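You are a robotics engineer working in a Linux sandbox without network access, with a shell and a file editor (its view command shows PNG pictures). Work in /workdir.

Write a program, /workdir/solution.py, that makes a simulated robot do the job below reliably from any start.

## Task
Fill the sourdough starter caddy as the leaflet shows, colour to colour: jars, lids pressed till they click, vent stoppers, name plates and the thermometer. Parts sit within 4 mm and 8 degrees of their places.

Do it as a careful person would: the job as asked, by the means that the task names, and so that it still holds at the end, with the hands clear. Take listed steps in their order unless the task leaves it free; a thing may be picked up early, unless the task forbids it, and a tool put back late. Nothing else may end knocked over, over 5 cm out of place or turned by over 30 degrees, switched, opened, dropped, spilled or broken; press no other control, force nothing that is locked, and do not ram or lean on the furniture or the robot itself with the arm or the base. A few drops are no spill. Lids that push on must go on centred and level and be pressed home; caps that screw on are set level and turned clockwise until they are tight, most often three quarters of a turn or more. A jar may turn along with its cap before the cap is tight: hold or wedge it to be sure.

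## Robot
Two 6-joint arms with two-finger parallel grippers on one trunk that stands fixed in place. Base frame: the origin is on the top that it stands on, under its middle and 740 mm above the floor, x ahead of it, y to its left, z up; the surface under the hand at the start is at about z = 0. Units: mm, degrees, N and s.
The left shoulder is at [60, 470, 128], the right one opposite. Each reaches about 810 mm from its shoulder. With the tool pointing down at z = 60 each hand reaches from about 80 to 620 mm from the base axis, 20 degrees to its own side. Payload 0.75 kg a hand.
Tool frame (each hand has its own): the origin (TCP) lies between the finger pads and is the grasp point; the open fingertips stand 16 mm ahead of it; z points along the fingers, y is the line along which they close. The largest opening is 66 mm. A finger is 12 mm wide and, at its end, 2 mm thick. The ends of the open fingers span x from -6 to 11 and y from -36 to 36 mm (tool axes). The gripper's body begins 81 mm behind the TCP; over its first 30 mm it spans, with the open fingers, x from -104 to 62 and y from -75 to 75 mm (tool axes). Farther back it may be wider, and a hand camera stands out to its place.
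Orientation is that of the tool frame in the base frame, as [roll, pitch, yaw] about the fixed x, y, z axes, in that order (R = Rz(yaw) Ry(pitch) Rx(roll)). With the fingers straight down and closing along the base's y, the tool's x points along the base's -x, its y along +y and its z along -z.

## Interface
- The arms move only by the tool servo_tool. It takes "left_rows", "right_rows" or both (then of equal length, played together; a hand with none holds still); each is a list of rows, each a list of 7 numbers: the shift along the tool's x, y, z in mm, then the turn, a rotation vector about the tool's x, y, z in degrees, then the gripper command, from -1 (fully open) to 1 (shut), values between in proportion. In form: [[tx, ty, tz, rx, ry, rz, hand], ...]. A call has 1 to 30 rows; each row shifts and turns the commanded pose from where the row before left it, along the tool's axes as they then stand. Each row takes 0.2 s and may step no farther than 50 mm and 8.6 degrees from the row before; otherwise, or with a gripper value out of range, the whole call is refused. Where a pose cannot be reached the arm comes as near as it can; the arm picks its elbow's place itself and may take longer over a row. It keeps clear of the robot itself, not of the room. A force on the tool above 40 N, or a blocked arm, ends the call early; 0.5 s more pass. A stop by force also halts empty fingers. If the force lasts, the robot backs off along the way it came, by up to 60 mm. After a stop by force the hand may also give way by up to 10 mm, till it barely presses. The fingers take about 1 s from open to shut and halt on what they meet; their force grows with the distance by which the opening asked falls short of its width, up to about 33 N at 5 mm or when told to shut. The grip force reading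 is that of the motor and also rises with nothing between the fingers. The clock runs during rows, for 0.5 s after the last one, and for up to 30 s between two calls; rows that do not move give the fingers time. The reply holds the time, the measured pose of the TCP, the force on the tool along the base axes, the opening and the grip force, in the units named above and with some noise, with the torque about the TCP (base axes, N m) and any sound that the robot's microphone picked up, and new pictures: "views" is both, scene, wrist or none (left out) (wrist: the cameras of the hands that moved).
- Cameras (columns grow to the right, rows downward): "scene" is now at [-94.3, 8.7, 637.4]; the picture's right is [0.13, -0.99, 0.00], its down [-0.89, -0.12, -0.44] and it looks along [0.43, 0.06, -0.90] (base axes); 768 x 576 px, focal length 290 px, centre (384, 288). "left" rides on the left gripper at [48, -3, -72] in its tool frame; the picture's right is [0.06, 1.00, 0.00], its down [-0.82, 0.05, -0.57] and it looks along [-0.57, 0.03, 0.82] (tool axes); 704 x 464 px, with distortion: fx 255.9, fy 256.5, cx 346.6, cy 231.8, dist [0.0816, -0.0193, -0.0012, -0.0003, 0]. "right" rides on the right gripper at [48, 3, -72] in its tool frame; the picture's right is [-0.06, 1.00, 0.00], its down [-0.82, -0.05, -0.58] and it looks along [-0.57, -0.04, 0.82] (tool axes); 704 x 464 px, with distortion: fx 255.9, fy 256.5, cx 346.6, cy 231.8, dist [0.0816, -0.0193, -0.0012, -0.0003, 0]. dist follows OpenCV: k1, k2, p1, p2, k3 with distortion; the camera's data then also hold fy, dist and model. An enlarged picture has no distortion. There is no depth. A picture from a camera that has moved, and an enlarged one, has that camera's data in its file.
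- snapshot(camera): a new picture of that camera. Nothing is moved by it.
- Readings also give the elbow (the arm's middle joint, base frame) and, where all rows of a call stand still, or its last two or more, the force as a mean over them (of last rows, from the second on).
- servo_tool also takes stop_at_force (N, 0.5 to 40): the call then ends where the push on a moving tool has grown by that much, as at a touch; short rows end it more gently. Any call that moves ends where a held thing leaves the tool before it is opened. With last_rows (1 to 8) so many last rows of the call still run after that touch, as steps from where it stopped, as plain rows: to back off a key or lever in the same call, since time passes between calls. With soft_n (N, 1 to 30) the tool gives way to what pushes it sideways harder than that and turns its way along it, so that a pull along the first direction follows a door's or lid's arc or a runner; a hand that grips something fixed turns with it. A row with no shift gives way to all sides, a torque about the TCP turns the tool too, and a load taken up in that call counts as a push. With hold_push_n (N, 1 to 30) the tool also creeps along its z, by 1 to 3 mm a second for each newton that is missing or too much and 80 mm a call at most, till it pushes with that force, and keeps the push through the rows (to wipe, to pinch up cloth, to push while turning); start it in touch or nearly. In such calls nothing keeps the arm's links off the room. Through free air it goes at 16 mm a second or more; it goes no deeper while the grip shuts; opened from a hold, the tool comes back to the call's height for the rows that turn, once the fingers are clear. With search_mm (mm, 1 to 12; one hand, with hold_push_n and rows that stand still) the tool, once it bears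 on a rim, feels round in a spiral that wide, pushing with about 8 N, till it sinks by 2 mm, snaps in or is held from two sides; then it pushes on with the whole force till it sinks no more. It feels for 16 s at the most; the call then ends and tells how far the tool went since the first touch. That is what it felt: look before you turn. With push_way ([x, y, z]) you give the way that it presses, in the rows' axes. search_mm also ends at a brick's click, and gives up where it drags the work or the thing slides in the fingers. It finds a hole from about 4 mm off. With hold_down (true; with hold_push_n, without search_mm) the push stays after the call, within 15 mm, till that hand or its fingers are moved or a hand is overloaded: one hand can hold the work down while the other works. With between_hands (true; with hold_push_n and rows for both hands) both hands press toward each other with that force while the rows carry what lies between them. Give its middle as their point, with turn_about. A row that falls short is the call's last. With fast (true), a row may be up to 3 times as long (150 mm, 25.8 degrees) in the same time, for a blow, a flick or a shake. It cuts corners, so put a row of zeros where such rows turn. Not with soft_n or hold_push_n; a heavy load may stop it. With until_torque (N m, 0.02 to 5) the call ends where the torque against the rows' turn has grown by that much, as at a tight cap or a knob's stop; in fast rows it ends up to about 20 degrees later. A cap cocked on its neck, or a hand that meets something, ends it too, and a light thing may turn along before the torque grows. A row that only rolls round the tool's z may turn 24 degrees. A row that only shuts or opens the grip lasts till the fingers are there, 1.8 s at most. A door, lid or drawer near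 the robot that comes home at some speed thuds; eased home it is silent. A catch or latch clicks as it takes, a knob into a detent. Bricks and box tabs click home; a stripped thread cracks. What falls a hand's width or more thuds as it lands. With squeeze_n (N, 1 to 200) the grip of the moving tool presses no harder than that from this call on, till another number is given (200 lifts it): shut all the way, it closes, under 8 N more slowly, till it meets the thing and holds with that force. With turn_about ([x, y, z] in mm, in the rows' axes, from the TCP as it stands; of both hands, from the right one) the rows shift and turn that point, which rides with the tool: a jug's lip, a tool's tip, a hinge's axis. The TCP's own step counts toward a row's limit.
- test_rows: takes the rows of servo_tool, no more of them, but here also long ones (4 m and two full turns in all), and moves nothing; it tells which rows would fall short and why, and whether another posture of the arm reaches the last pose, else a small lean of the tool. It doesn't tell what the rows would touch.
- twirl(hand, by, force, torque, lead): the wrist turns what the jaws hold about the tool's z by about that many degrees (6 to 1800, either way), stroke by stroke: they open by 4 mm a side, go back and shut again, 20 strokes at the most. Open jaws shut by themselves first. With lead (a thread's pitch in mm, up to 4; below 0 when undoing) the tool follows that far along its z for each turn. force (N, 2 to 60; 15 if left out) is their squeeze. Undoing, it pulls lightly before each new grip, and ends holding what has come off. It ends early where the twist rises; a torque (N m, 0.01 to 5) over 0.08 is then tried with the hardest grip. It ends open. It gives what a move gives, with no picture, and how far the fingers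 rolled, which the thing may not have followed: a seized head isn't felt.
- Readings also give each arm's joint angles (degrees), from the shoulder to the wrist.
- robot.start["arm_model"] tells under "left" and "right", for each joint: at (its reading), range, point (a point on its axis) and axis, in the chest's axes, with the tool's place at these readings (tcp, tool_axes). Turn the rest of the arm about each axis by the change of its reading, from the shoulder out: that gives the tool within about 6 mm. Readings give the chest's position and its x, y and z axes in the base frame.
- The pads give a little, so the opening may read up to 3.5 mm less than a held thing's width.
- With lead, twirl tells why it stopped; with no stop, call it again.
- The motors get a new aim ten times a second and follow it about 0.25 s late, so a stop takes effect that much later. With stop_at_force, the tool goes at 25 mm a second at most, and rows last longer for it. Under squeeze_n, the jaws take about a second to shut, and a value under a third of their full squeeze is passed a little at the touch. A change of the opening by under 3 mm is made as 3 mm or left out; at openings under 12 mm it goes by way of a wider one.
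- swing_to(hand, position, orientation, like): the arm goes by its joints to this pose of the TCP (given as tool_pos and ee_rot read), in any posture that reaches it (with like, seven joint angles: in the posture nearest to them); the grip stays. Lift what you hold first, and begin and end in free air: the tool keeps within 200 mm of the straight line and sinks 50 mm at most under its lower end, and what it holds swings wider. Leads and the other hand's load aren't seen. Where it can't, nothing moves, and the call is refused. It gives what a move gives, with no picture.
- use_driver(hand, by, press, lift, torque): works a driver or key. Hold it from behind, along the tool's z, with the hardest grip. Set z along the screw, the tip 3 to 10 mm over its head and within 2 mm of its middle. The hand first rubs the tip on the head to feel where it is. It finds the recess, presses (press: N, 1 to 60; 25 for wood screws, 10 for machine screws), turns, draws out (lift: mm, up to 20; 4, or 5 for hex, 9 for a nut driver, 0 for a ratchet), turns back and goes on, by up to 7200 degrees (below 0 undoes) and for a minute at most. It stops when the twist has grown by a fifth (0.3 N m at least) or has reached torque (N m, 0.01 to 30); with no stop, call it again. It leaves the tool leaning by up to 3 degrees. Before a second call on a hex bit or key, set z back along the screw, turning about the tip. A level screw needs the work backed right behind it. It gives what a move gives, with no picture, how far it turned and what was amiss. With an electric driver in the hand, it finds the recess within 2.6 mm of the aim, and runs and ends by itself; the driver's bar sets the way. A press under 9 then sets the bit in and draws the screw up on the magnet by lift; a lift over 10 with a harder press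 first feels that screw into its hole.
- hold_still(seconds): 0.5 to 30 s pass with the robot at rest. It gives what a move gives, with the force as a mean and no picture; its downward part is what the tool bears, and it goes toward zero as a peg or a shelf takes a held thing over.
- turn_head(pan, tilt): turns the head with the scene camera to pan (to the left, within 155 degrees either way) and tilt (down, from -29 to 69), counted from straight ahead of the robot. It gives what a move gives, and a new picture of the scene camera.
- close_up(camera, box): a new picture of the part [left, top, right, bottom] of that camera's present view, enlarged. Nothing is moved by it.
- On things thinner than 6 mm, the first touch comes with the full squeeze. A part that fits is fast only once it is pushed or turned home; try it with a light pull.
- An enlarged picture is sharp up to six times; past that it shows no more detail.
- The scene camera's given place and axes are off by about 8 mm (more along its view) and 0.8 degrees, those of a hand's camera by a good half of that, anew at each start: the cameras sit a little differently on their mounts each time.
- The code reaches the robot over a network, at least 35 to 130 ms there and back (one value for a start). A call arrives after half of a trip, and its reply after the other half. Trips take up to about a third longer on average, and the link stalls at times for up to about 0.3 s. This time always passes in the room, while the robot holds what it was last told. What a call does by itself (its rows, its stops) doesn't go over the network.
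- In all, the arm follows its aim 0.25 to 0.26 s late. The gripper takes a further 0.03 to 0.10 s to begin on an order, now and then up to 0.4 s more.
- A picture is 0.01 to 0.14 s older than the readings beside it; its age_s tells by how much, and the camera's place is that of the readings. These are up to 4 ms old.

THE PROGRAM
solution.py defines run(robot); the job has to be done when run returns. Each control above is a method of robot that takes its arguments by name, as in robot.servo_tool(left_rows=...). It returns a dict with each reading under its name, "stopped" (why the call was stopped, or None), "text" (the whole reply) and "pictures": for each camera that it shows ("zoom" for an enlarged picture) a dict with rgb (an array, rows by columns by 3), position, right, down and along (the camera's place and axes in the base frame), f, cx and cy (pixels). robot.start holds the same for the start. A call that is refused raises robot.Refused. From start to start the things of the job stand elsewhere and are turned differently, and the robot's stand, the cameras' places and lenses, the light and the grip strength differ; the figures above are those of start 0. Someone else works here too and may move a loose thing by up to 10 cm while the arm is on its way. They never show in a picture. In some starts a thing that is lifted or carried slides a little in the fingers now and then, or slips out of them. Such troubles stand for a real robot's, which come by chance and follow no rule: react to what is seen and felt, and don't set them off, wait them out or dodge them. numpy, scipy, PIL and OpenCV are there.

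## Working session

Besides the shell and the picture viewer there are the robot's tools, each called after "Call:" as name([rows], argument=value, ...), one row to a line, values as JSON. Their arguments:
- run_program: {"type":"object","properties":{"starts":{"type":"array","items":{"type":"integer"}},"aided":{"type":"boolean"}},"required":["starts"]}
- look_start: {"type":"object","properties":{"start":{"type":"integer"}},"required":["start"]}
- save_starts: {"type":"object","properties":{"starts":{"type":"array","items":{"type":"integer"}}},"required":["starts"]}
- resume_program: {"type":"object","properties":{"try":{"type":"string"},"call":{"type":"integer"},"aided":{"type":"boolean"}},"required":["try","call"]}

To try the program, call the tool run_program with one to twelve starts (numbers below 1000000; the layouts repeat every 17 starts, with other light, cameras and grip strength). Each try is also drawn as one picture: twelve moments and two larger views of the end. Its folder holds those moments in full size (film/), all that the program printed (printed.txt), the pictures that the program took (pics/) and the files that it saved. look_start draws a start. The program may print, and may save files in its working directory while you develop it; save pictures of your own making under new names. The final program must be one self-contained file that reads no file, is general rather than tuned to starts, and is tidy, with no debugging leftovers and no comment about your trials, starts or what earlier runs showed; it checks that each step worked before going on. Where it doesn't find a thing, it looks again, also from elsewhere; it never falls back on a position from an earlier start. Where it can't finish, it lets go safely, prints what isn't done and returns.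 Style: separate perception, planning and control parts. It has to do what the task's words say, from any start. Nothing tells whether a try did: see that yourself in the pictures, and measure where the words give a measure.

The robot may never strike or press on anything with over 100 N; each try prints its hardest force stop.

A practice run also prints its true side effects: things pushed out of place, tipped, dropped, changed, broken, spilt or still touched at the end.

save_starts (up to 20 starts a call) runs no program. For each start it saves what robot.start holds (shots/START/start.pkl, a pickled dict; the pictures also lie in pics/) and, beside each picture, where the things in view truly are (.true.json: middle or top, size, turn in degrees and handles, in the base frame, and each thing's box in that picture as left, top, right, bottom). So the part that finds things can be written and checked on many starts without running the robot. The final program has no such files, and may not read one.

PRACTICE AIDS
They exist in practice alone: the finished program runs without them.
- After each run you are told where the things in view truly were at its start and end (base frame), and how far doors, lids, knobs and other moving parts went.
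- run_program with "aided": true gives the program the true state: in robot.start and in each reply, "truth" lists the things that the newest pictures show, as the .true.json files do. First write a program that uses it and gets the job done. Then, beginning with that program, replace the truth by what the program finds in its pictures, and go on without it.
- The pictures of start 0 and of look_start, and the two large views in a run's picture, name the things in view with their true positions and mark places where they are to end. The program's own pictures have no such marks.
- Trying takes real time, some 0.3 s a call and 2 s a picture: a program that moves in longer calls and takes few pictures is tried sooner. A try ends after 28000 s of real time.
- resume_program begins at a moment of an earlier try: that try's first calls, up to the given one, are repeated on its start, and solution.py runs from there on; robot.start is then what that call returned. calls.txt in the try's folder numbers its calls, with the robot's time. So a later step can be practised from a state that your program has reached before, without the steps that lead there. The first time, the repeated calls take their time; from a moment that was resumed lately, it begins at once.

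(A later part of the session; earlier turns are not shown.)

```bash
cd /workdir; wc -l src/*.py; cat build.sh; cat src/00_head.py src/10_geometry.py src/12_robot.py
```

```text
   16 src/00_head.py
  137 src/10_geometry.py
  114 src/12_robot.py
  108 src/14_things.py
  370 src/20_vision.py
  263 src/30_find.py
  227 src/40_plan.py
  168 src/60_control.py
 1403 total
#!/bin/bash
# build.sh            -> dev/sol.py (library with debug lines)
# build.sh final      -> solution.py without debug lines
# build.sh tail.py    -> solution.py = debug build + dev/hooks.py + tail
cd /workdir
cat src/*.py > dev/sol.py; cat dev/hooks.py >> dev/sol.py
if [ "$1" = final ]; then cat src/*.py | grep -v '#dbg' > solution.py
elif [ -n "$1" ]; then cat dev/sol.py $1 > solution.py; fi
"""Fills the sourdough starter caddy: jars, lids, vent stoppers, name plates, thermometer.

The file has five parts: models (geometry, the robot, the things of the job), perception,
planning, control, and the job itself.  Units are mm, degrees and N.  A pose is a 4 x 4 matrix.
"""
import functools
import itertools
from dataclasses import dataclass, field, replace

import cv2
import numpy as np
from scipy.optimize import least_squares
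from scipy.spatial.transform import Rotation

cv2.setNumThreads(1)

# ======================================================================================
# Models: geometry
# ======================================================================================

X, Y, Z = np.eye(3)


def frame(rotation=np.eye(3), position=(0, 0, 0)):
    rotation, position = np.asarray(rotation, float), np.asarray(position, float)
    pose = np.zeros(np.broadcast_shapes(rotation.shape[:-2], position.shape[:-1]) + (4, 4))
    pose[..., :3, :3], pose[..., :3, 3], pose[..., 3, 3] = rotation, position, 1
    return pose


def shift(offset):
    return frame(position=offset)


def turn(vector):
    """Rotation matrices of rotation vectors."""
    vector = np.asarray(vector, float)
    matrices = Rotation.from_rotvec(np.radians(vector.reshape(-1, 3))).as_matrix()
    return matrices.reshape(vector.shape[:-1] + (3, 3))


def about(axis, angle):
    """Rotation matrices about one unit axis."""
    angle = np.radians(np.asarray(angle, float))[..., None, None]
    cross = np.array([[0, -axis[2], axis[1]], [axis[2], 0, -axis[0]], [-axis[1], axis[0], 0]])
    return np.eye(3) + np.sin(angle) * cross + (1 - np.cos(angle)) * (cross @ cross)


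def turn_vector(rotation):
    return np.degrees(Rotation.from_matrix(rotation).as_rotvec())


def turn_between(a, b):
    """The least rotation that takes the direction a to b."""
    return turn(unit(np.cross(a, b)) * angle_between(a, b))


def inverse(pose):
    back = np.swapaxes(pose[..., :3, :3], -1, -2)
    return frame(back, -(back @ pose[..., :3, 3:])[..., 0])


def placed(pose, points):
    """Points given in a pose's frame, in the frame that the pose is given in."""
    points = np.asarray(points, float)
    if points.ndim == 1:
        return pose[..., :3, :3] @ points + pose[..., :3, 3]
    return points @ np.swapaxes(pose[..., :3, :3], -1, -2) + pose[..., None, :3, 3]


def length(vector):
    return np.linalg.norm(vector, axis=-1)


def unit(vector):
    return vector / (length(vector)[..., None] + 1e-12)


def angle_between(a, b):
    return np.degrees(np.arccos(np.clip((unit(a) * unit(b)).sum(-1), -1, 1)))


def heading(vector):
    return np.degrees(np.arctan2(vector[..., 1], vector[..., 0]))


def difference(pose, other):
    """Shift and turn, as six numbers, that lead from the other pose to this one."""
    return np.r_[pose[:3, 3] - other[:3, 3], turn_vector(pose[:3, :3] @ other[:3, :3].T)]


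def nudged(pose, step):
    return frame(turn(step[..., 3:]) @ pose[:3, :3], pose[:3, 3] + step[..., :3])


def spokes(count):
    """Level unit vectors, evenly spread round the circle."""
    return about(Z, np.arange(count) * 360 / count)[:, :, 0]


def grid(*values):
    return np.array(list(itertools.product(*values)), float)


@dataclass
class Solid:
    """A box (half sizes x, y) or a round piece (foot and top radius) between two heights."""
    is_round: bool
    a: float
    b: float
    low: float
    high: float
    pose: np.ndarray = field(default_factory=frame)

    def at(self, pose):
        return Solid(self.is_round, self.a, self.b, self.low, self.high, pose @ self.pose)

    def corners(self, count=48):
        if self.is_round:
            ring = spokes(count)
            points = np.r_[self.a * ring + self.low * Z, self.b * ring + self.high * Z]
        else:
            points = grid((-self.a, self.a), (-self.b, self.b), (self.low, self.high))
        return placed(self.pose, points)

    def distance(self, points):
        """Signed distance of points from the solid; a cone counts as a cylinder."""
        local = (points - self.pose[:3, 3]) @ self.pose[:3, :3]
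        x, y = local[..., 0], local[..., 1]
        over = np.abs(local[..., 2] - (self.low + self.high) / 2) - (self.high - self.low) / 2
        if self.is_round:
            side = np.sqrt(x * x + y * y) - max(self.a, self.b)
        else:
            side = self._join(np.abs(x) - self.a, np.abs(y) - self.b)
        return self._join(side, over)

    @staticmethod
    def _join(a, b):
        return np.where((a > 0) & (b > 0), np.sqrt(a * a + b * b), np.maximum(a, b))


def box(half_x, half_y, low, high, x=0, y=0):
    return Solid(False, half_x, half_y, low, high, shift([x, y, 0]))


def drum(radius, low, high, x=0, y=0):
    return Solid(True, radius, radius, low, high, shift([x, y, 0]))


def cone(foot_radius, top_radius, low, high):
    return Solid(True, foot_radius, top_radius, low, high)


# ======================================================================================
# Models: the robot
# ======================================================================================

SHOULDER = {"left": np.array([60, 470, 128.0]), "right": np.array([60, -470, 128.0])}
UPPER_ARM, UPPER_ARM_BEND, FOREARM, HAND_LENGTH = 305.85, 11.227, 300.0, 199.7
FULL_OPENING = 66.0
FINGERTIP = np.array([3.5, 0, 16.0])        # midway between the fingers' ends, tool frame
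ROBOT_BASE = [drum(52, 0, 30), drum(32, 0, 500).at(frame(about(Y, -14)))] + [
    solid for x, y, _ in SHOULDER.values() for solid in (drum(120, 0, 22, x, y), drum(75, 0, 85, x, y), drum(50, 0, 160, x, y))]


def forward(side, joints):
    """Tool pose, wrist and elbow for waist, shoulder, elbow, forearm, pitch and roll angles."""
    q = np.moveaxis(np.asarray(joints, float), -1, 0)
    waist = about(Z, q[0])
    elbow = SHOULDER[side] + UPPER_ARM * (waist @ about(Y, q[1] + UPPER_ARM_BEND))[..., 2]
    forearm = waist @ about(Y, q[1] + q[2])
    wrist = elbow + FOREARM * forearm[..., 2]
    hand = forearm @ about(Z, q[3]) @ about(Y, q[4]) @ about(Z, q[5])
    return frame(hand, wrist + HAND_LENGTH * hand[..., 2]), wrist, elbow


def backward(side, pose):
    """Joint angles for tool poses; the elbow comes out straight where they are too far."""
    reach = pose[..., :3, 3] - HAND_LENGTH * pose[..., :3, 2] - SHOULDER[side]
    cosine = (length(reach) ** 2 - UPPER_ARM ** 2 - FOREARM ** 2) / (2 * UPPER_ARM * FOREARM)
    bend = np.arccos(np.clip(cosine, -1, 1))
    lean = (np.arctan2(length(reach[..., :2]), reach[..., 2])
            - np.arctan2(FOREARM * np.sin(bend), UPPER_ARM + FOREARM * np.cos(bend)))
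    forearm = about(Z, heading(reach)) @ about(Y, np.degrees(lean + bend))
    hand = np.swapaxes(forearm, -1, -2) @ pose[..., :3, :3]
    return np.stack([heading(reach),
                     np.degrees(lean) - UPPER_ARM_BEND,
                     np.degrees(bend) + UPPER_ARM_BEND,
                     heading(hand[..., 2]),
                     angle_between(hand[..., 2], Z),
                     np.degrees(np.arctan2(hand[..., 2, 1], -hand[..., 2, 0]))], -1)


def jacobian(side, joints, point=(0, 0, 0)):
    """How far a point of the tool moves for a degree at each joint."""
    spots = placed(forward(side, joints + np.r_[np.zeros((1, 6)), 1e-3 * np.eye(6)])[0], point)
    return (spots[1:] - spots[0]).T / 1e-3


class ArmModel:
    """Where the tool and its camera truly are for the joint angles that the motors read."""

    SPREAD = np.array([1.5, 1, 1, 2, 2.5, 10, 10, 2, 2, 2, 2, 1, 1, 5])

    def __init__(self, side, camera):
        self.side = side
        self.nominal_camera = camera        # in the tool frame, as the robot reports it
        self.camera = camera
        self.errors = np.zeros(14)          # five joint offsets, base shift, tool shift and turn

    def tool(self, joints, errors=None):
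        offsets, base, tool = self._split(self.errors if errors is None else errors)
        return base @ forward(self.side, joints + offsets)[0] @ tool

    def joints(self, pose):
        offsets, base, tool = self._split(self.errors)
        return backward(self.side, inverse(base) @ pose @ inverse(tool)) - offsets

    def slopes(self, joints, point):
        offsets, _, tool = self._split(self.errors)
        return jacobian(self.side, joints + offsets, placed(tool, point))

    def calibrate(self, sightings, landmark):
        """Fits the errors to (joints, landmark in the tool frame, its covariance) triples."""
        joints, seen, covariances = map(np.array, zip(*sightings))
        floor = np.diag([0.3] * 3 + [0.1] * 3) ** 2
        weights = np.linalg.inv(np.linalg.cholesky(covariances + floor))

        def residuals(errors):
            misses = [weight @ difference(pose, landmark)
                      for weight, pose in zip(weights, self.tool(joints, errors) @ seen)]
            return np.r_[np.concatenate(misses), errors / self.SPREAD]

        self.errors = least_squares(residuals, self.errors, loss="soft_l1", f_scale=2).x
        return length((self.tool(joints) @ seen)[:, :3, 3] - landmark[:3, 3])

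    @staticmethod
    def _split(errors):
        return np.r_[errors[:5], 0], shift(errors[5:8]), frame(turn(errors[11:]), errors[8:11])


def on_fingers(points, opening):
    """Points given as (x, outward from the inner face, z) on both fingers, in the tool frame."""
    points = np.asarray(points, float) + opening / 2 * Y
    return [points, points * [1, -1, 1]]


def finger_hulls(opening):
    """Corners of convex pieces that cover the fingers as the hand's camera sees them."""
    wedge = [(-1.2, 0, 16), (8.7, 0, 16), (-1.2, 2, 16), (8.7, 2, 16), (24.5, 0, -44),
             (20, 26.2, -40), (-31, 8, -64), (-17, 0, -64), (-17, 38, -64), (25, 37, -62)]
    root = [(x, out, z) for out in (0, 34)
            for x, z in ((25, -45), (31, -52), (32.5, -58), (29, -62), (10, -62))]
    return on_fingers(wedge, opening) + on_fingers(root, opening)


def hand_balls(opening):
    """Balls (x, y, z, radius) in the tool frame that cover the hand, the fingers' ends first."""
    balls = []
    for back in (0, 7, 15, 24, 35, 48, 62, 78):
        thickness, xs = 2 + 0.43 * back, np.linspace(-1 - 0.36 * back, 9 + 0.26 * back, 3)
        balls += [(x, way * (opening / 2 + out), 16 - back, back / 20)
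                  for x in xs for out in (0, thickness) for way in (1, -1)]
    balls += [(x, y, -101, 24) for x in (-14, 14) for y in (-54, -27, 0, 27, 54)]
    return np.array(balls + [(52, 0, -88, 28), (-85, 0, -106, 29), (-50, 0, -125, 26), (0, 0, -140, 42)])
```

```bash
cd /workdir; cat src/14_things.py src/40_plan.py
```

```text
# ======================================================================================
# Models: the things of the job
# ======================================================================================

COLOURS = ("red", "yellow", "green", "blue")
STEPS = ("jar", "lid", "stopper", "plate", "thermometer")

# The caddy's frame lies on the table under its middle; x runs along the row, y to the tube.
PLACE_X = (-120.0, -40.0, 40.0, 120.0)
BOARD = box(163, 67, 0, 24)
RING_Y, RING_TOP, RING_INNER, RING_OUTER = 8.0, 40.5, 26.8, 31.0
SLOT_Y, SLOT_TOP, SLOT_INNER, SLOT_OUTER = -50.0, 33.5, (26.75, 3.25), (30.5, 6.5)
TUBE_Y, TUBE_TOP, TUBE_RADIUS = 54.0, 64.0, 6.0

# A part's frame lies in its middle with z up; a plate's face looks along -y.
SHAPES = {
    "jar": [drum(26, -39, 24.2), drum(23.6, 24.2, 39)],
    "lid": [drum(27.5, -9, 4.1), drum(10, 4.1, 9)],
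    "stopper": [cone(3.6, 4.8, -13, -9.2), drum(4.8, -9.2, -2), drum(9, -2, 11), cone(9, 7.5, 11, 13)],
    "plate": [box(26, 2.5, -18, 18)],
    "thermometer": [cone(0.5, 2, -59, -55), drum(2, -55, 47), drum(17, 47, 58.7)],
}
SUNK_UP_TO = {"plate": -4, "thermometer": -15}
LID_BORE = 24.5
JAR_BAND, VENT = drum(26.05, -31, 5.8), drum(5.05, 0, 7.3)
STARTER_RADIUS, STARTER_LEVEL = 24.2, {"red": 12, "yellow": 19, "green": 15.5, "blue": 10.5}


def orientations(tilt, count, sweep=360):
    return list(about(Z, np.arange(count) * sweep / count) @ about(X, tilt))


RESTING = {
    "jar": orientations(0, 1) + orientations(15, 6) + orientations(90, 20) + orientations(50, 12) + orientations(180, 1),
    "lid": orientations(0, 1) + orientations(20, 6) + orientations(90, 16) + orientations(180, 1),
    "stopper": orientations(0, 1) + orientations(85, 16) + orientations(180, 1),
    "plate": orientations(0, 18, 180) + orientations(90, 12, 180),
    "thermometer": orientations(82, 90),
}
SEAT = {"jar": (RING_Y, 63), "lid": (RING_Y, 100), "stopper": (RING_Y, 111),
        "plate": (SLOT_Y, 42), "thermometer": (TUBE_Y, 83)}

# The two parts boards; x points away from the end with the holders.
MAT = box(149.6, 129.6, 0, 10)
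PLATE_HOLDERS = [box(7, 32, 10, 19, x, y) for x in (-125, -70) for y in (-52, 48)]
SOCKETS = [drum(10, 10, 21, -85, y) for y in (-85, -28, 28, 85)] + [drum(8, 10, 52, -40, -115)]

# The leaflet's frame lies in the middle of its foot; its face looks along -x.
LEAFLET, LEAFLET_LEAN = box(2, 210, 0, 297, 2), 27


@dataclass(eq=False)
class Part:
    kind: str
    colour: str = None
    pose: np.ndarray = None     # None while it is not known where the part is
    place: int = None           # its place in the caddy, once it sits there

    def __str__(self):
        return f"{self.colour} {self.kind}" if self.colour else self.kind

    def solids(self):
        return [] if self.pose is None else [solid.at(self.pose) for solid in SHAPES[self.kind]]


class Bench:
    """What is known of the table and of everything on it."""

    def __init__(self):
        self.table = self.caddy = self.leaflet = self.colour_order = None
        self.mats = []
        self.parts = [Part(kind, colour) for kind in ("jar", "lid", "plate") for colour in COLOURS]
        self.parts += [Part("stopper") for _ in COLOURS] + [Part("thermometer")]

    def slabs(self):
        return [MAT.at(mat) for mat in self.mats] + [BOARD.at(self.caddy)]

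    def mat_rims(self):
        rims = [box(MAT.a, 1, 0, MAT.high, 0, y) for y in (-MAT.b, MAT.b)]
        rims += [box(1, MAT.b, 0, MAT.high, x, 0) for x in (-MAT.a, MAT.a)]
        return [rim.at(mat) for rim in rims for mat in self.mats]

    def fittings(self):
        """Holders, sockets, rings, slots and tubes."""
        steel = [drum(TUBE_RADIUS, 0, TUBE_TOP, 0, TUBE_Y)]
        for x in PLACE_X:
            steel += [drum(RING_OUTER, 0, RING_TOP, x, RING_Y), box(*SLOT_OUTER, 0, SLOT_TOP, x, SLOT_Y)]
        groups = zip([self.caddy] + self.mats, (steel, PLATE_HOLDERS, SOCKETS))
        return [solid.at(pose) for pose, solids in groups for solid in solids]

    def others(self, part=None):
        return [solid for other in self.parts if other is not part for solid in other.solids()]

    def floor(self, points):
        """The height of the table, mat or caddy under points."""
        points = np.asarray(points) * [1, 1, 0] + Z
        return np.max([slab.high * (slab.distance(points) < 0) for slab in self.slabs()], 0)

    def homes(self, kind):
        """The poses in which the holders on the parts board hold this kind of part."""
        holders = PLATE_HOLDERS if kind == "plate" else []
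        return [self.mats[0] @ holder.pose @ frame(about(Z, -90), 28 * Z) for holder in holders]

    def seat(self, kind, place):
        x = 0 if kind == "thermometer" else PLACE_X[place]
        return self.caddy @ shift([x, *SEAT[kind]])



# ======================================================================================
# Planning: grips, places to regrip, and ways through the air
# ======================================================================================

@dataclass
class Handling:
    """How a kind of part is held and put in its place."""
    width: float        # between the fingers
    height: float       # of the grip on the part's axis
    depth: float        # of that point behind the fingers' ends
    travel: float       # from the rim of its place down to its seat
    push: float         # the most that it is pushed with
    lean_cost: float    # of putting it in with a hand that leans by 30 degrees


HANDLING = {
    "jar": Handling(52, 12, 13, 16.5, 8, 2.0),
    "lid": Handling(55, -2, 4.5, 11, 34, 4.0),
    "stopper": Handling(18, 6.5, 5.5, 11, 24, 2.5),
    "plate": Handling(52, 7, 9, 9.5, 5, 0.7),
    "thermometer": Handling(34, 53, 10, 40, 4, 0.2),
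}
# How a part can be set down on the way: its tilt, the number of headings, the cost of the risk.
LAYOVERS = {
    "jar": [(0, 1, 0), (90, 8, 2)],
    "lid": [(0, 1, 0), (90, 4, 8)],
    "stopper": [(0, 1, 2), (90, 8, 3)],
    "plate": [(0, 18, 5)],
    "thermometer": [(82, 8, 1)],
}
PARKED = {side: backward(side, frame(about(Y, 180), shoulder * [0, 0.915, 0] + [300, 0, 320]))
          for side, shoulder in SHOULDER.items()}
HOVER = 50.0
LOWEST_JOINTS = np.array([-170, -95, 30, -140, 15, -166])
HIGHEST_JOINTS = np.array([170, 66, 170, 140, 119, 166])
GRIP_ANGLES = sorted({way * angle for way in (1, -1) for angle in (0, 8, 16, 24, 32, 40, 48, 56, 64, 72, 80, 90, 105, 120, 135)})
REGRIP_COST = 6.0


@dataclass
class Move:
    """One hand takes a part at a tool pose and sets it down at a pose of the part."""
    side: str
    take: np.ndarray
    put: np.ndarray
    target: np.ndarray
    final: bool


def openings(kind):
    """How wide the fingers are to take a part, and to leave it."""
    return min(HANDLING[kind].width + 16, FULL_OPENING), HANDLING[kind].width + 8


@functools.cache
def grips(kind):
    """Tool poses in the part's frame; those in one row hold the part alike."""
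    headings = np.arange(0, 360, 180 if kind == "plate" else 15)
    rotations = about(Z, headings) @ about(Y, np.array(GRIP_ANGLES)[:, None] + 180)
    poses = frame(rotations, HANDLING[kind].height * Z) @ shift(HANDLING[kind].depth * Z - FINGERTIP)
    return poses.reshape(-1, 1, 4, 4) if kind == "plate" else poses


def lifted(tool, height):
    """A tool pose raised without closing in on what is between its fingers."""
    across = tool[..., :3, 1]
    return shift(height * unit(Z - across * across[..., 2:])) @ tool


def posture_cost(model, tools):
    """Infinite where the arm cannot get to the poses and above them, high near its limits."""
    joints = model.joints(np.array([tools, lifted(tools, HOVER)]))
    room = np.minimum(joints - LOWEST_JOINTS, HIGHEST_JOINTS - joints).min(0)
    cost = (ramp(room, [10, 8, 25, 60, 15, 40], np.zeros(6)) ** 2 * [1, 1, 4, 2, 2, 0.5]).sum(-1)
    cost += (tools[..., 2, 1] / 0.25) ** 2 + 0.2 * (joints[0, ..., 5] / 180) ** 2
    return np.where((room > 0).all(-1) & (np.abs(tools[..., 2, 1]) < 0.6), cost, np.inf)


def gaps(solids, points, within=150):
    """The distance of points from the nearest of the solids that are near their middle."""
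    flat = points.reshape(-1, 3)
    middle = (flat.min(0) + flat.max(0)) / 2
    reach = length(flat - middle).max() + within
    return functools.reduce(np.minimum, (solid.distance(points) for solid in solids if solid.distance(middle) < reach),
                            np.full(points.shape[:-1], float(within)))


class Planner:
    """Plans for one part, or for an empty hand, among everything else on the bench."""

    def __init__(self, bench, models, part=None):
        self.bench, self.models, self.part = bench, models, part
        self.ground = [replace(bench.table, a=2000, b=2000)]
        self.ground += [replace(slab, a=slab.a + 4, b=slab.b + 4) for slab in bench.slabs()]
        self.things = bench.others(part) + bench.fittings() + ROBOT_BASE + [LEAFLET.at(bench.leaflet)]

    def crowding_cost(self, tools, opening):
        """Infinite where the hand would touch something on its way down, high where it is close."""
        balls = hand_balls(opening)
        points = placed(np.array([lifted(tools, height) for height in (0, 20, HOVER)]), balls[:, :3])
        to_things = (gaps(self.things, points, 60) - balls[:, 3]).min((0, 2))
        to_ground = gaps(self.ground, points[0], 60) - balls[:, 3]
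        gap = np.minimum(to_things, to_ground[:, balls[:, 2] < -25].min(1) - 3)
        overhang = (self.bench.table.distance(points[0] * [1, 1, 0] - 15 * Z) + balls[:, 3]).max(1)
        cost = 5 * ramp(gap, 13, 0) ** 2 + ((overhang - 30).clip(0) / 25) ** 2
        return np.where((gap > 0.5) & (to_ground.min(1) > 0.5), cost, np.inf)

    def free_spots(self):
        """Level spots with room around them, spread over the table."""
        spots = grid(range(100, 561, 20), range(-460, 461, 20), [0])
        floors = self.bench.floor(spots[:, None] + np.r_[spokes(12) * 25, spokes(16) * 45])
        spots[:, 2] = floors.max(1)
        room = gaps(self.things, spots + 12 * Z, 110) * (np.ptp(floors, axis=1) == 0) * (spots[:, 2] < BOARD.high)
        chosen = []
        for spot in spots[np.argsort(np.abs(spots[:, 1]) / 20 - room)][:(room > 55).sum()]:
            if all(length(spot - other) > 45 + abs(spot[1]) / 4 for other in chosen):
                chosen.append(spot)
        return chosen

    def layovers(self):
        """Poses in which the part can be set down to be taken anew, each with a cost of its own."""
        kind = self.part.kind
        for spot in self.free_spots():
            for tilt, count, cost in LAYOVERS[kind]:
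                for rotation in orientations(tilt, count):
                    pose = frame(rotation, spot - (surface(kind) @ rotation[2]).min() * Z)
                    points = placed(pose, surface(kind))
                    if gaps(self.things, points).min() > 25 and np.ptp(self.bench.floor(points)) == 0:
                        yield pose, cost + length(spot - self.part.pose[:3, 3]) / 1000

    def stances(self, pose, lean_cost=1.0):
        """For each hand and grip, the cost of holding the part at a pose, things around aside."""
        tools = pose @ grips(self.part.kind)
        leaning = lean_cost * (angle_between(tools[..., :3, 2], -Z) / 30) ** 2
        return np.array([posture_cost(model, tools) + leaning for model in self.models.values()])

    def add_crowding(self, costs, pose, opening):
        possible = np.isfinite(costs).any(0)
        if possible.any():
            costs[:, possible] += self.crowding_cost((pose @ grips(self.part.kind))[possible], opening)

    def next_move(self, seat, setbacks=()):
        """The first move of the cheapest way to the seat; tool poses that failed cost more."""
        kind = self.part.kind
        poses, extras = [self.part.pose, seat], [np.inf, 0]
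        costs = [self.stances(self.part.pose), self.stances(seat, HANDLING[kind].lean_cost)]
        if kind == "thermometer":
            costs[1][:, inverse(grips(kind))[..., 0, 2] < np.sin(np.radians(60))] = np.inf  # the dial would hide the tip
        for pose, cost, opening in zip(poses, costs, openings(kind)):
            self.add_crowding(cost, pose, opening)
            for side, tool in setbacks:
                apart = np.abs((pose @ grips(kind) - tool)[..., :3, :] * [40, 40, 40, 1]).max((-1, -2))
                cost[list(self.models).index(side)] += 1.5 * ramp(apart, 30, 10)
        checked, way = {0, 1}, self.cheapest_way(costs, extras)
        if way[0] > 2 * REGRIP_COST:
            for pose, extra in self.layovers():
                poses.append(pose)
                extras.append(extra)
                costs.append(self.stances(pose))
            while unchecked := {stop for stop, _ in (way := self.cheapest_way(costs, extras))[1]} - checked:
                for stop in unchecked:
                    self.add_crowding(costs[stop], poses[stop], openings(kind)[0])
                checked |= unchecked
        dbg('plan', self.part, way[0], [(stop, poses[stop][:2, 3].round().tolist(), 'LR'[hold[0]], GRIP_ANGLES[hold[1] // (1 + (kind == 'plate'))]) for stop, hold in way[1]])  #dbg
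        if not way[1]:
            return None
        stop, hold = way[1][0]
        take, put = (poses[end] @ grips(kind)[hold[1], costs[end][hold].argmin()] for end in (0, stop))
        return Move(list(self.models)[hold[0]], take, put, poses[stop], stop == 1)

    @staticmethod
    def cheapest_way(costs, extras):
        """The cost and the (stop, (hand, grip)) legs of the best way from stop 0 to stop 1."""
        holding = np.array([cost.min(-1).ravel() for cost in costs])
        remaining = np.where(np.arange(len(costs)) == 1, 0, np.inf)
        for _ in range(4):
            putting = holding + (remaining + extras)[:, None]
            taking = holding + putting.min(0)
            remaining = np.minimum(remaining, REGRIP_COST + taking.min(1))
        stop, legs = 0, []
        while stop != 1 and np.isfinite(remaining[0]):
            hold = taking[stop].argmin()
            stop = int(putting[:, hold].argmin())
            legs.append((stop, np.unravel_index(hold, costs[0].shape[:2])))
        return remaining[0], legs

    def clearances(self, side, joints, opening, load=None):
        """How near the arm and its load (points in the tool frame) come to anything."""
        balls = hand_balls(opening)
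        if load is not None:
            balls = np.r_[balls, np.c_[load, np.zeros(len(load))]]
        _, wrist, elbow = forward(side, joints)
        forearm = np.linspace(wrist, elbow, 6, axis=1)
        points = np.concatenate([placed(self.models[side].tool(joints), balls[:, :3]), forearm], 1)
        return (gaps(self.things + self.ground, points) - np.r_[balls[:, 3], [45] * 6]).min(1)

    def raised(self, side, joints, height):
        """The joints with the tool at a height, drawn in as far as the arm's reach demands."""
        model = self.models[side]
        tool = model.tool(joints)
        tool[2, 3] = max(height, tool[2, 3])
        while (joints := model.joints(tool))[2] < LOWEST_JOINTS[2]:
            tool[:3, 3] -= 4 * about(Z, joints[0])[:, 0]
        return joints.clip(LOWEST_JOINTS, HIGHEST_JOINTS)

    def route(self, side, start, goal, opening, load=None):
        """Joint waypoints of a low way that keeps its distance from everything, if there is one."""
        heights = self.models[side].tool(np.array([start, goal]))[:, 2, 3]
        best = (-10, None)
        for detour, rise in itertools.product(range(4), (-np.inf, 0, 30, 60, 100, 140, 190)):
            up, down = ([end] + [np.r_[self.raised(side, end, low + share * (heights.max() + rise - low))[:5], end[5]]
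                                 for share in (0.5, 1)] for end, low in zip((start, goal), heights))
            tucked = [np.r_[end[0], PARKED[side][1:5], end[5]] for end in (start, goal)]
            across = ([], [np.r_[down[-1][0], up[-1][1:]]], [np.r_[up[-1][0], down[-1][1:]]], tucked)[detour]
            waypoints = np.array(up + across + down[::-1])
            path = np.vstack([np.linspace(a, b, int(np.abs((b - a) / [2, 2, 3, 4, 4, 10]).max()) + 2)
                              for a, b in zip(waypoints, waypoints[1:])])
            free = self.clearances(side, path, opening, load)
            gone = np.r_[0, np.cumsum(length(np.diff(forward(side, path)[0][:, :3, 3], axis=0)))]
            needed = np.minimum(np.minimum(free[0] + gone / 6, free[-1] + (gone[-1] - gone) / 6) - 3, 22)
            best = max(best, ((free - needed).min(), waypoints[1:]), key=lambda option: option[0])
            if best[0] >= 0:
                break
        return best[1]
```

```bash
cd /workdir; cat src/20_vision.py
```

```text
# ======================================================================================
# Perception: pictures, colours and outlines
# ======================================================================================

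def camera_pose(picture):
    u, _, v = np.linalg.svd(np.array([picture[axis] for axis in ("right", "down", "along")]).T)
    return frame(u @ v, picture["position"])


def sample(image, pixels, outside=0):
    flat = pixels.reshape(len(pixels), -1, 2).astype(np.float32)
    values = cv2.remap(image, flat, None, cv2.INTER_LINEAR, borderValue=outside)
    return values.reshape(pixels.shape[:-1] + image.shape[2:])


def paint(image, pixels, value, rim=0):
    """Fills the convex hull of some pixels, and a rim round it."""
    hull = cv2.convexHull(np.round(np.clip(pixels, -2e4, 2e4) * 8).astype(np.int32))
    cv2.fillConvexPoly(image, hull, value, cv2.LINE_8, 3)
    if rim:
        cv2.polylines(image, [hull], True, value, 2 * rim + 1, cv2.LINE_8, 3)


@dataclass
class View:
    """A picture without distortion, with its lens and the pose of its camera."""
    rgb: np.ndarray
    focal: float
    centre: np.ndarray
    pose: np.ndarray
    blinds: list = field(default_factory=list)      # corners of the robot's pieces in the way
    joints: np.ndarray = None                       # of the arm that carries the camera
    opening: float = FULL_OPENING

    def depth(self, points):
        return (points - self.pose[:3, 3]) @ self.pose[:3, 2]

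    def project(self, points):
        local = (points - self.pose[:3, 3]) @ self.pose[:3, :3]
        return self.focal * local[..., :2] / np.maximum(local[..., 2:], 5) + self.centre

    def rays(self, pixels):
        flat = (np.asarray(pixels, float) - self.centre) / self.focal
        return flat @ self.pose[:3, :2].T + self.pose[:3, 2]

    def at_height(self, pixels, height):
        rays = self.rays(pixels)
        return self.pose[:3, 3] + rays * (height - self.pose[2, 3]) / np.minimum(rays[..., 2:], -1e-3)

    def shows(self, points, margin=0):
        pixels, size = self.project(points), np.array(self.rgb.shape[1::-1])
        return ((pixels >= margin) & (pixels < size - margin)).all(-1) & (self.depth(points) > 20)

    def scale(self, point):
        """Pixels to the mm."""
        return self.focal / max(self.depth(point), 20)

    def around(self, point, radius):
        """The piece of the view that shows the surroundings of a point."""
        size = np.array(self.rgb.shape[1::-1])
        middle, half = self.project(point).clip(0, size), 1.3 * radius * self.scale(point)
        (left, top), (right, bottom) = np.clip([middle - half, middle + half], 0, size).astype(int)
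        return replace(self, rgb=self.rgb[top:bottom, left:right].copy(), centre=self.centre - (left, top))

    def shrunk(self, factor):
        rgb = cv2.resize(self.rgb, None, fx=1 / factor, fy=1 / factor, interpolation=cv2.INTER_AREA)
        return replace(self, rgb=rgb, focal=self.focal / factor, centre=(self.centre + 0.5) / factor - 0.5)

    def cover(self, solids=()):
        """For each pixel, the depth beyond which the robot or one of the solids hides things."""
        cover = np.full(self.rgb.shape[:2], 1e4, np.float32)
        hulls = self.blinds + [solid.corners(16) for solid in solids]
        for corners in sorted(hulls, key=lambda corners: -self.depth(corners).mean()):
            if self.depth(corners).max() > 20:
                paint(cover, self.project(corners), float(self.depth(corners).mean()), rim=2)
        return cover


def ramp(value, start, end):
    return np.clip((value - start) / (end - start), 0, 1)


def likeness(rgb, cue):
    """How much each pixel looks like a colour or a material; a full step is 1."""
    red, green, blue = np.moveaxis(np.log(rgb.astype(np.float32) + 8), -1, 0)
    if cue == "red":
        return ramp(red - green, 0.55, 0.85) * ramp(green - blue, 0.6, 0.4)
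    if cue == "yellow":
        return ramp(green - blue, 0.45, 0.85) * ramp(red - green, -0.15, 0)
    if cue == "green":
        return ramp(green - red, 0.15, 0.45) * ramp(green - blue, 0, 0.15)
    if cue == "blue":
        return ramp(blue - red, 0.35, 0.75) * ramp(blue - green, 0.05, 0.2)
    if cue == "wood":
        return (ramp(red - green, 0.14, 0.3) * ramp(red - green, 0.8, 0.65)
                * ramp(green - blue, 0.7, 0.5) * ramp(green, 5.0, 4.8))
    if cue == "mat":
        return (ramp(blue - red, -0.1, 0.05) * ramp(blue - red, 0.55, 0.4)
                * ramp(green, 5.2, 5.05) * ramp(green, 3.9, 4.15) * ramp(green - blue, 0.15, 0.05))
    if cue == "table":
        return ramp(green - blue, 0.1, 0.16) * ramp(green - blue, 0.42, 0.34) * ramp(green, 4.3, 4.5)
    if cue == "white":
        return 3 * np.minimum(red, blue)
    if cue == "neutral":
        return -7 * (np.abs(red - green) + np.abs(green - blue))
    if cue == "grey":
        return ramp(red - blue, 0.24, 0.16) * ramp(red - blue, -0.07, -0.01) * ramp(green, 4.1, 4.4)
    if cue == "light":
        return 2 * np.maximum(np.maximum(red, green), blue)
    if cue == "steel":
        return 1.5 * (green + blue)
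    if cue == "finger":
        return -2 * np.minimum(np.maximum(red, blue), 4.7)
    raise ValueError(cue)


@dataclass
class Edges:
    """Points on a thing's edges (its own frame) and the picture's normals toward the cue.

    Without a cue, as for glass and steel, the first edge met from outside is meant.
    """
    points: np.ndarray
    normals: np.ndarray
    cue: str = None
    weight: float = 1.0


def line(start, end, inward, count):
    start, end = np.asarray(start, float), np.asarray(end, float)
    points = start + (end - start) * (np.arange(count)[:, None] + 0.5) / count
    return np.stack(np.broadcast_arrays(points, unit(end - start), inward), 1)


def circle(centre, radius, inside, count):
    out = spokes(count)
    return np.stack([centre + radius * out, np.cross(Z, out), -out if inside else out], 1)


def drawn_edges(view, pose, curves, cue, weight=1.0):
    """Edges along lines and circles: rows of (point, tangent, way to the cue's side)."""
    points, tangents, inward = np.moveaxis(np.concatenate(curves), 1, 0)
    pixels, ahead, aside = (view.project(placed(pose, points + 0.1 * step))
                            for step in (0, tangents, inward))
    normals = unit((ahead - pixels)[:, ::-1] * [1, -1])
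    return Edges(points, normals * np.sign(((aside - pixels) * normals).sum(1))[:, None], cue, weight)


def silhouette(view, pose, solids, cue, weight=1.0, count=130):
    """Edges along the outline of a group of convex solids."""
    loops = []
    for solid in solids:
        corners = solid.corners()
        pixels = view.project(placed(pose, corners))
        order = cv2.convexHull(pixels.astype(np.float32), returnPoints=False)[:, 0]
        sides = pixels[np.roll(order, -1)] - pixels[order]
        loops.append((corners[order], pixels[order], length(sides), unit(sides[:, ::-1] * [-1, 1])))
    spacing = max(sum(loop[2].sum() for loop in loops) / count, 1.5)
    points, normals = [], []
    for own, (corners, _, sizes, inward) in enumerate(loops):
        ends = np.r_[0, np.cumsum(sizes)]
        part, side = np.modf(np.interp(np.arange(spacing / 2, ends[-1], spacing), ends, range(len(ends))))
        side = side.astype(int) % len(corners)
        spots = corners[side] + part[:, None] * (np.roll(corners, -1, 0)[side] - corners[side])
        beyond = view.project(placed(pose, spots)) - 0.7 * inward[side]
        free = np.ones(len(spots), bool)
        for other, (_, pixels, _, walls) in enumerate(loops):
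            if other != own:
                free &= (((beyond[:, None] - pixels) * walls).sum(-1) < 0).any(1)
        points.append(spots[free])
        normals.append(inward[side][free])
    return Edges(np.concatenate(points), np.concatenate(normals), cue, weight)


def match_edges(view, cover, pose, edges, span):
    """Seeks each edge within span pixels; gives where it lies, whether found, whether in sight."""
    points = placed(pose, edges.points)
    pixels = view.project(points)
    steps = np.arange(-2 * np.ceil(span) - 5, 2 * np.ceil(span) + 6) / 2
    probes = pixels[:, None] + steps[:, None] * edges.normals[:, None]
    clear = sample(cover, probes) > view.depth(points)[:, None]
    clear &= ((probes > 1) & (probes < np.array(view.rgb.shape[1::-1]) - 2)).all(-1)
    rgb = sample(view.rgb, probes).astype(np.float32)
    contrast = length(rgb[:, 6:-2] - rgb[:, 2:-6])
    merit = contrast / (contrast + 30) * (contrast > 7) * (clear[:, 8:] & clear[:, :-8])
    if edges.cue:
        alike = np.array([likeness(rgb, cue) for cue in edges.cue.split(" or ")])
        merit *= np.clip((alike[..., 8:] - alike[..., :-8]).max(0), 0, 1)
    else:
        merit[:, 5:] *= 1 - 0.8 * ramp(np.maximum.accumulate(contrast * clear[:, :-8], 1)[:, :-5], 9, 22)
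    peaks = (contrast[:, 1:-1] >= contrast[:, :-2]) & (contrast[:, 1:-1] > contrast[:, 2:])
    merit = merit[:, 1:-1] * peaks * np.exp(-0.5 * (steps[5:-5] / span) ** 2)
    best, rows = merit.argmax(1), np.arange(len(points))
    before, peak, after = (contrast[rows, best + k] for k in range(3))
    offset = steps[5 + best] + 0.25 * (before - after) / np.minimum(before + after - 2 * peak, -1e-3)
    middle = len(steps) // 2
    in_sight = clear[:, middle - 4] & clear[:, middle + 4] & (view.depth(points) > 25)
    found = in_sight & (merit.max(1) > 0.06)
    return pixels + (offset * found)[:, None] * edges.normals, found, in_sight


def seek(view, outline, poses, offsets, blur, solids=()):
    """Gives each pose the offset at which its outline is seen best; the best poses come first."""
    cover, maps, ranked = view.cover(solids), {}, []
    for pose in poses:
        score, total = 0, 1e-6
        for edges in outline(view, pose):
            if edges.cue not in maps:
                layers = [likeness(view.rgb, cue) for cue in edges.cue.split(" or ")] if edges.cue else cv2.split(view.rgb / np.float32(40))
                maps[edges.cue] = [cv2.GaussianBlur(layer, (0, 0), blur) for layer in layers]
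            stride = len(edges.points) // 40 + 1
            points, normals = placed(pose, edges.points[::stride]) + offsets[:, None], edges.normals[::stride]
            if len(normals):
                pixels = view.project(points)
                steps = [sample(layer, pixels + 1.3 * blur * normals) - sample(layer, pixels - 1.3 * blur * normals)
                         for layer in maps[edges.cue]]
                steps = np.max(steps if edges.cue else np.abs(steps), 0).clip(0, 0.7)
                hidden = (sample(cover, pixels) < view.depth(points)) | ~view.shows(points, 2 * blur + 1)
                score = score + stride * edges.weight * np.where(hidden, 0.15, steps).sum(1)
                total += stride * edges.weight * len(normals)
        ranked.append((np.max(score) / total, shift(offsets[np.argmax(score)]) @ pose))
    return [pose for _, pose in sorted(ranked, key=lambda entry: -entry[0])]


@dataclass
class Fit:
    pose: np.ndarray
    support: float          # share of the edges in sight that the pictures bear out
    count: float            # how many do
    covariance: np.ndarray


def fit_pose(views, outline, pose, spread, spans, solids=(), axes=np.eye(3), expected=None):
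    """Moves a thing till its outline lies on the pictures' edges.

    spread holds the doubt of the expected pose (shift and turn along the axes), spans the
    search widths in pixels from round to round, solids whatever may hide the thing.
    """
    expected = pose if expected is None else expected
    covers = [view.cover(solids) for view in views]
    prior = np.kron(np.eye(2), axes.T) / np.asarray(spread, float)[:, None]
    prior = prior.T @ prior
    for span in spans:
        scale = max(span / 3, 0.7)
        matches = [(view, edges, *match_edges(view, cover, pose, edges, span))
                   for view, cover in zip(views, covers)
                   for edges in outline(view, pose) if len(edges.points)]
        for _ in range(4):
            information, pull = prior.copy(), prior @ difference(expected, pose)
            borne_out, in_sight = 0, 1e-6
            for view, edges, targets, found, visible in matches:
                points = placed(pose, edges.points)
                pixels = view.project(points)
                misses = ((targets - pixels) * edges.normals).sum(1)
                slopes = ((view.project(points[:, None] + 0.01 * np.eye(3)) - pixels[:, None])
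                          * edges.normals[:, None]).sum(-1) / 0.01
                slopes = np.c_[slopes, np.radians(np.cross(points - pose[:3, 3], slopes))]
                weights = edges.weight * found / (1 + (misses / (1.5 * scale)) ** 2) ** 2 / scale ** 2 / 3
                information += slopes.T @ (slopes * weights[:, None])
                pull += slopes.T @ (weights * misses)
                borne_out += edges.weight * (found & (np.abs(misses) < 2 * scale)).sum()
                in_sight += edges.weight * visible.sum()
            pose = nudged(pose, np.linalg.solve(information, pull))
    return Fit(pose, borne_out / in_sight, borne_out, np.linalg.inv(information))


def finger_outline(view, pose):
    curves = []
    for ends, inward, count in (([(-0.2, -0.1, 16), (7.7, -0.1, 16)], Y, 12),
                                ([(-1.2, -0.1, 16), (-25.2, 6.65, -50)], X + Y, 24),
                                ([(8.7, 2, 16), (20, 26.25, -40)], -X, 24)):
        for points, mirror in zip(on_fingers(ends, view.opening), (1, -1)):
            curves.append(line(*points, inward * [1, mirror, 1], count))
    return [drawn_edges(view, pose, curves, "finger")]


def steel_curves():
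    """The upper edges of the caddy's rings, slots and tube."""
    curves = [circle([0, TUBE_Y, TUBE_TOP], TUBE_RADIUS, True, 12)]
    for x in PLACE_X:
        curves += [circle([x, RING_Y, RING_TOP], RING_OUTER, True, 32),
                   circle([x, RING_Y, RING_TOP - 2], RING_INNER, False, 32)]
        slot = np.array([x, SLOT_Y, SLOT_TOP])
        for way, (half, inward) in itertools.product((1, -1), ((SLOT_INNER, 1), (SLOT_OUTER, -1))):
            side, end = slot + way * half[1] * Y, slot + way * half[0] * X
            curves += [line(side - 25 * X, side + 25 * X, way * inward * Y, 6),
                       line(end - (half[1] - 1) * Y, end + (half[1] - 1) * Y, way * inward * X, 2)]
    return curves


def slab_curves(slab, eye, count):
    """The upper edges of a box whose side faces are turned away from the eye, and the others."""
    far, near = [], []
    for out, half, along in ((X, slab.a, slab.b * Y), (-X, slab.a, slab.b * Y),
                             (Y, slab.b, slab.a * X), (-Y, slab.b, slab.a * X)):
        facing = eye @ out > half
        middle = out * half + (slab.low if facing else slab.high) * Z
        (near if facing else far).append(line(middle - 0.96 * along, middle + 0.96 * along, -out, count))
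    return far, near


def slab_outline(view, pose, slab, cue, foot_weight):
    far, near = slab_curves(slab, placed(inverse(pose), view.pose[:3, 3]), 24)
    return [drawn_edges(view, pose, curves, cue, weight)
            for curves, weight in ((far, 1.0), (near, foot_weight)) if curves]


def caddy_outline(view, pose):
    return [drawn_edges(view, pose, steel_curves(), "steel")] + slab_outline(view, pose, BOARD, "wood", 0.1)


def mat_outline(view, pose):
    return slab_outline(view, pose, MAT, "neutral", 0.5)


def leaflet_outline(view, pose):
    left, up = LEAFLET.b * Y, 0.35 * LEAFLET.high * Z
    curves = [line(left, -left, Z, 40), line(left, left + up, -Y, 12), line(-left, up - left, Y, 12)]
    return [drawn_edges(view, pose, curves, "neutral")]


def jar_outline(view, pose, colour):
    eye = placed(inverse(pose), view.pose[:3, 3])
    curves = []
    for height, inward in ((JAR_BAND.low, Z), (JAR_BAND.high, -Z)):
        rim = circle(height * Z, JAR_BAND.a, True, 72)
        rim[:, 2] = inward
        curves.append(rim[spokes(72) @ eye > JAR_BAND.a + 0.03 * length(eye)])
    if length(eye[:2]) > 1.1 * JAR_BAND.a:
        for way in (1, -1):
            out = about(Z, heading(eye) + way * np.degrees(np.arccos(JAR_BAND.a / length(eye[:2]))))[:, 0]
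            curves.append(line(JAR_BAND.a * out + JAR_BAND.low * Z, JAR_BAND.a * out + JAR_BAND.high * Z, -out, 8))
    outline = [drawn_edges(view, pose, curves, colour), silhouette(view, pose, SHAPES["jar"], None, 0.5)]
    if eye[2] > 0.3 * length(eye):
        outline.append(drawn_edges(view, pose, [circle(STARTER_LEVEL[colour] * Z, STARTER_RADIUS, True, 36)], "light", 0.7))
    return [edges for edges in outline if len(edges.points)]


def lid_outline(view, pose, colour):
    from_above = placed(inverse(pose), view.pose[:3, 3])[2] > 0
    hole = circle(VENT.high * Z, VENT.a, False, 24) if from_above else circle(-9 * Z, LID_BORE, False, 36)
    return [silhouette(view, pose, SHAPES["lid"], colour), drawn_edges(view, pose, [hole], "light", 0.7)]


def stopper_outline(view, pose):
    plug_in_shade = pose[2, 2] > 0.7
    return [silhouette(view, pose, SHAPES["stopper"][2 if plug_in_shade else 0:], "white or neutral")]


def part_outline(part, sunk=False):
    """The outline function of a part; of a sunk one, the lower end is hidden in its holder."""
    kind, colour = part.kind, part.colour

    def outline(view, pose):
        if kind == "jar":
            return jar_outline(view, pose, colour)
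        if kind == "lid":
            return lid_outline(view, pose, colour)
        if kind == "stopper":
            return stopper_outline(view, pose)
        edges = silhouette(view, pose, SHAPES[kind], colour)
        heights = edges.points[:, 2]
        free = heights > (SUNK_UP_TO[kind] if sunk and pose[2, 2] > 0.9 else -np.inf)
        dial = heights > SHAPES[kind][-1].low - 0.1
        return [Edges(edges.points[chosen], edges.normals[chosen], cue, weight)
                for chosen, cue, weight in ((free & dial, colour, 1.0), (free & ~dial, None, 0.5)) if chosen.any()]

    return outline
```

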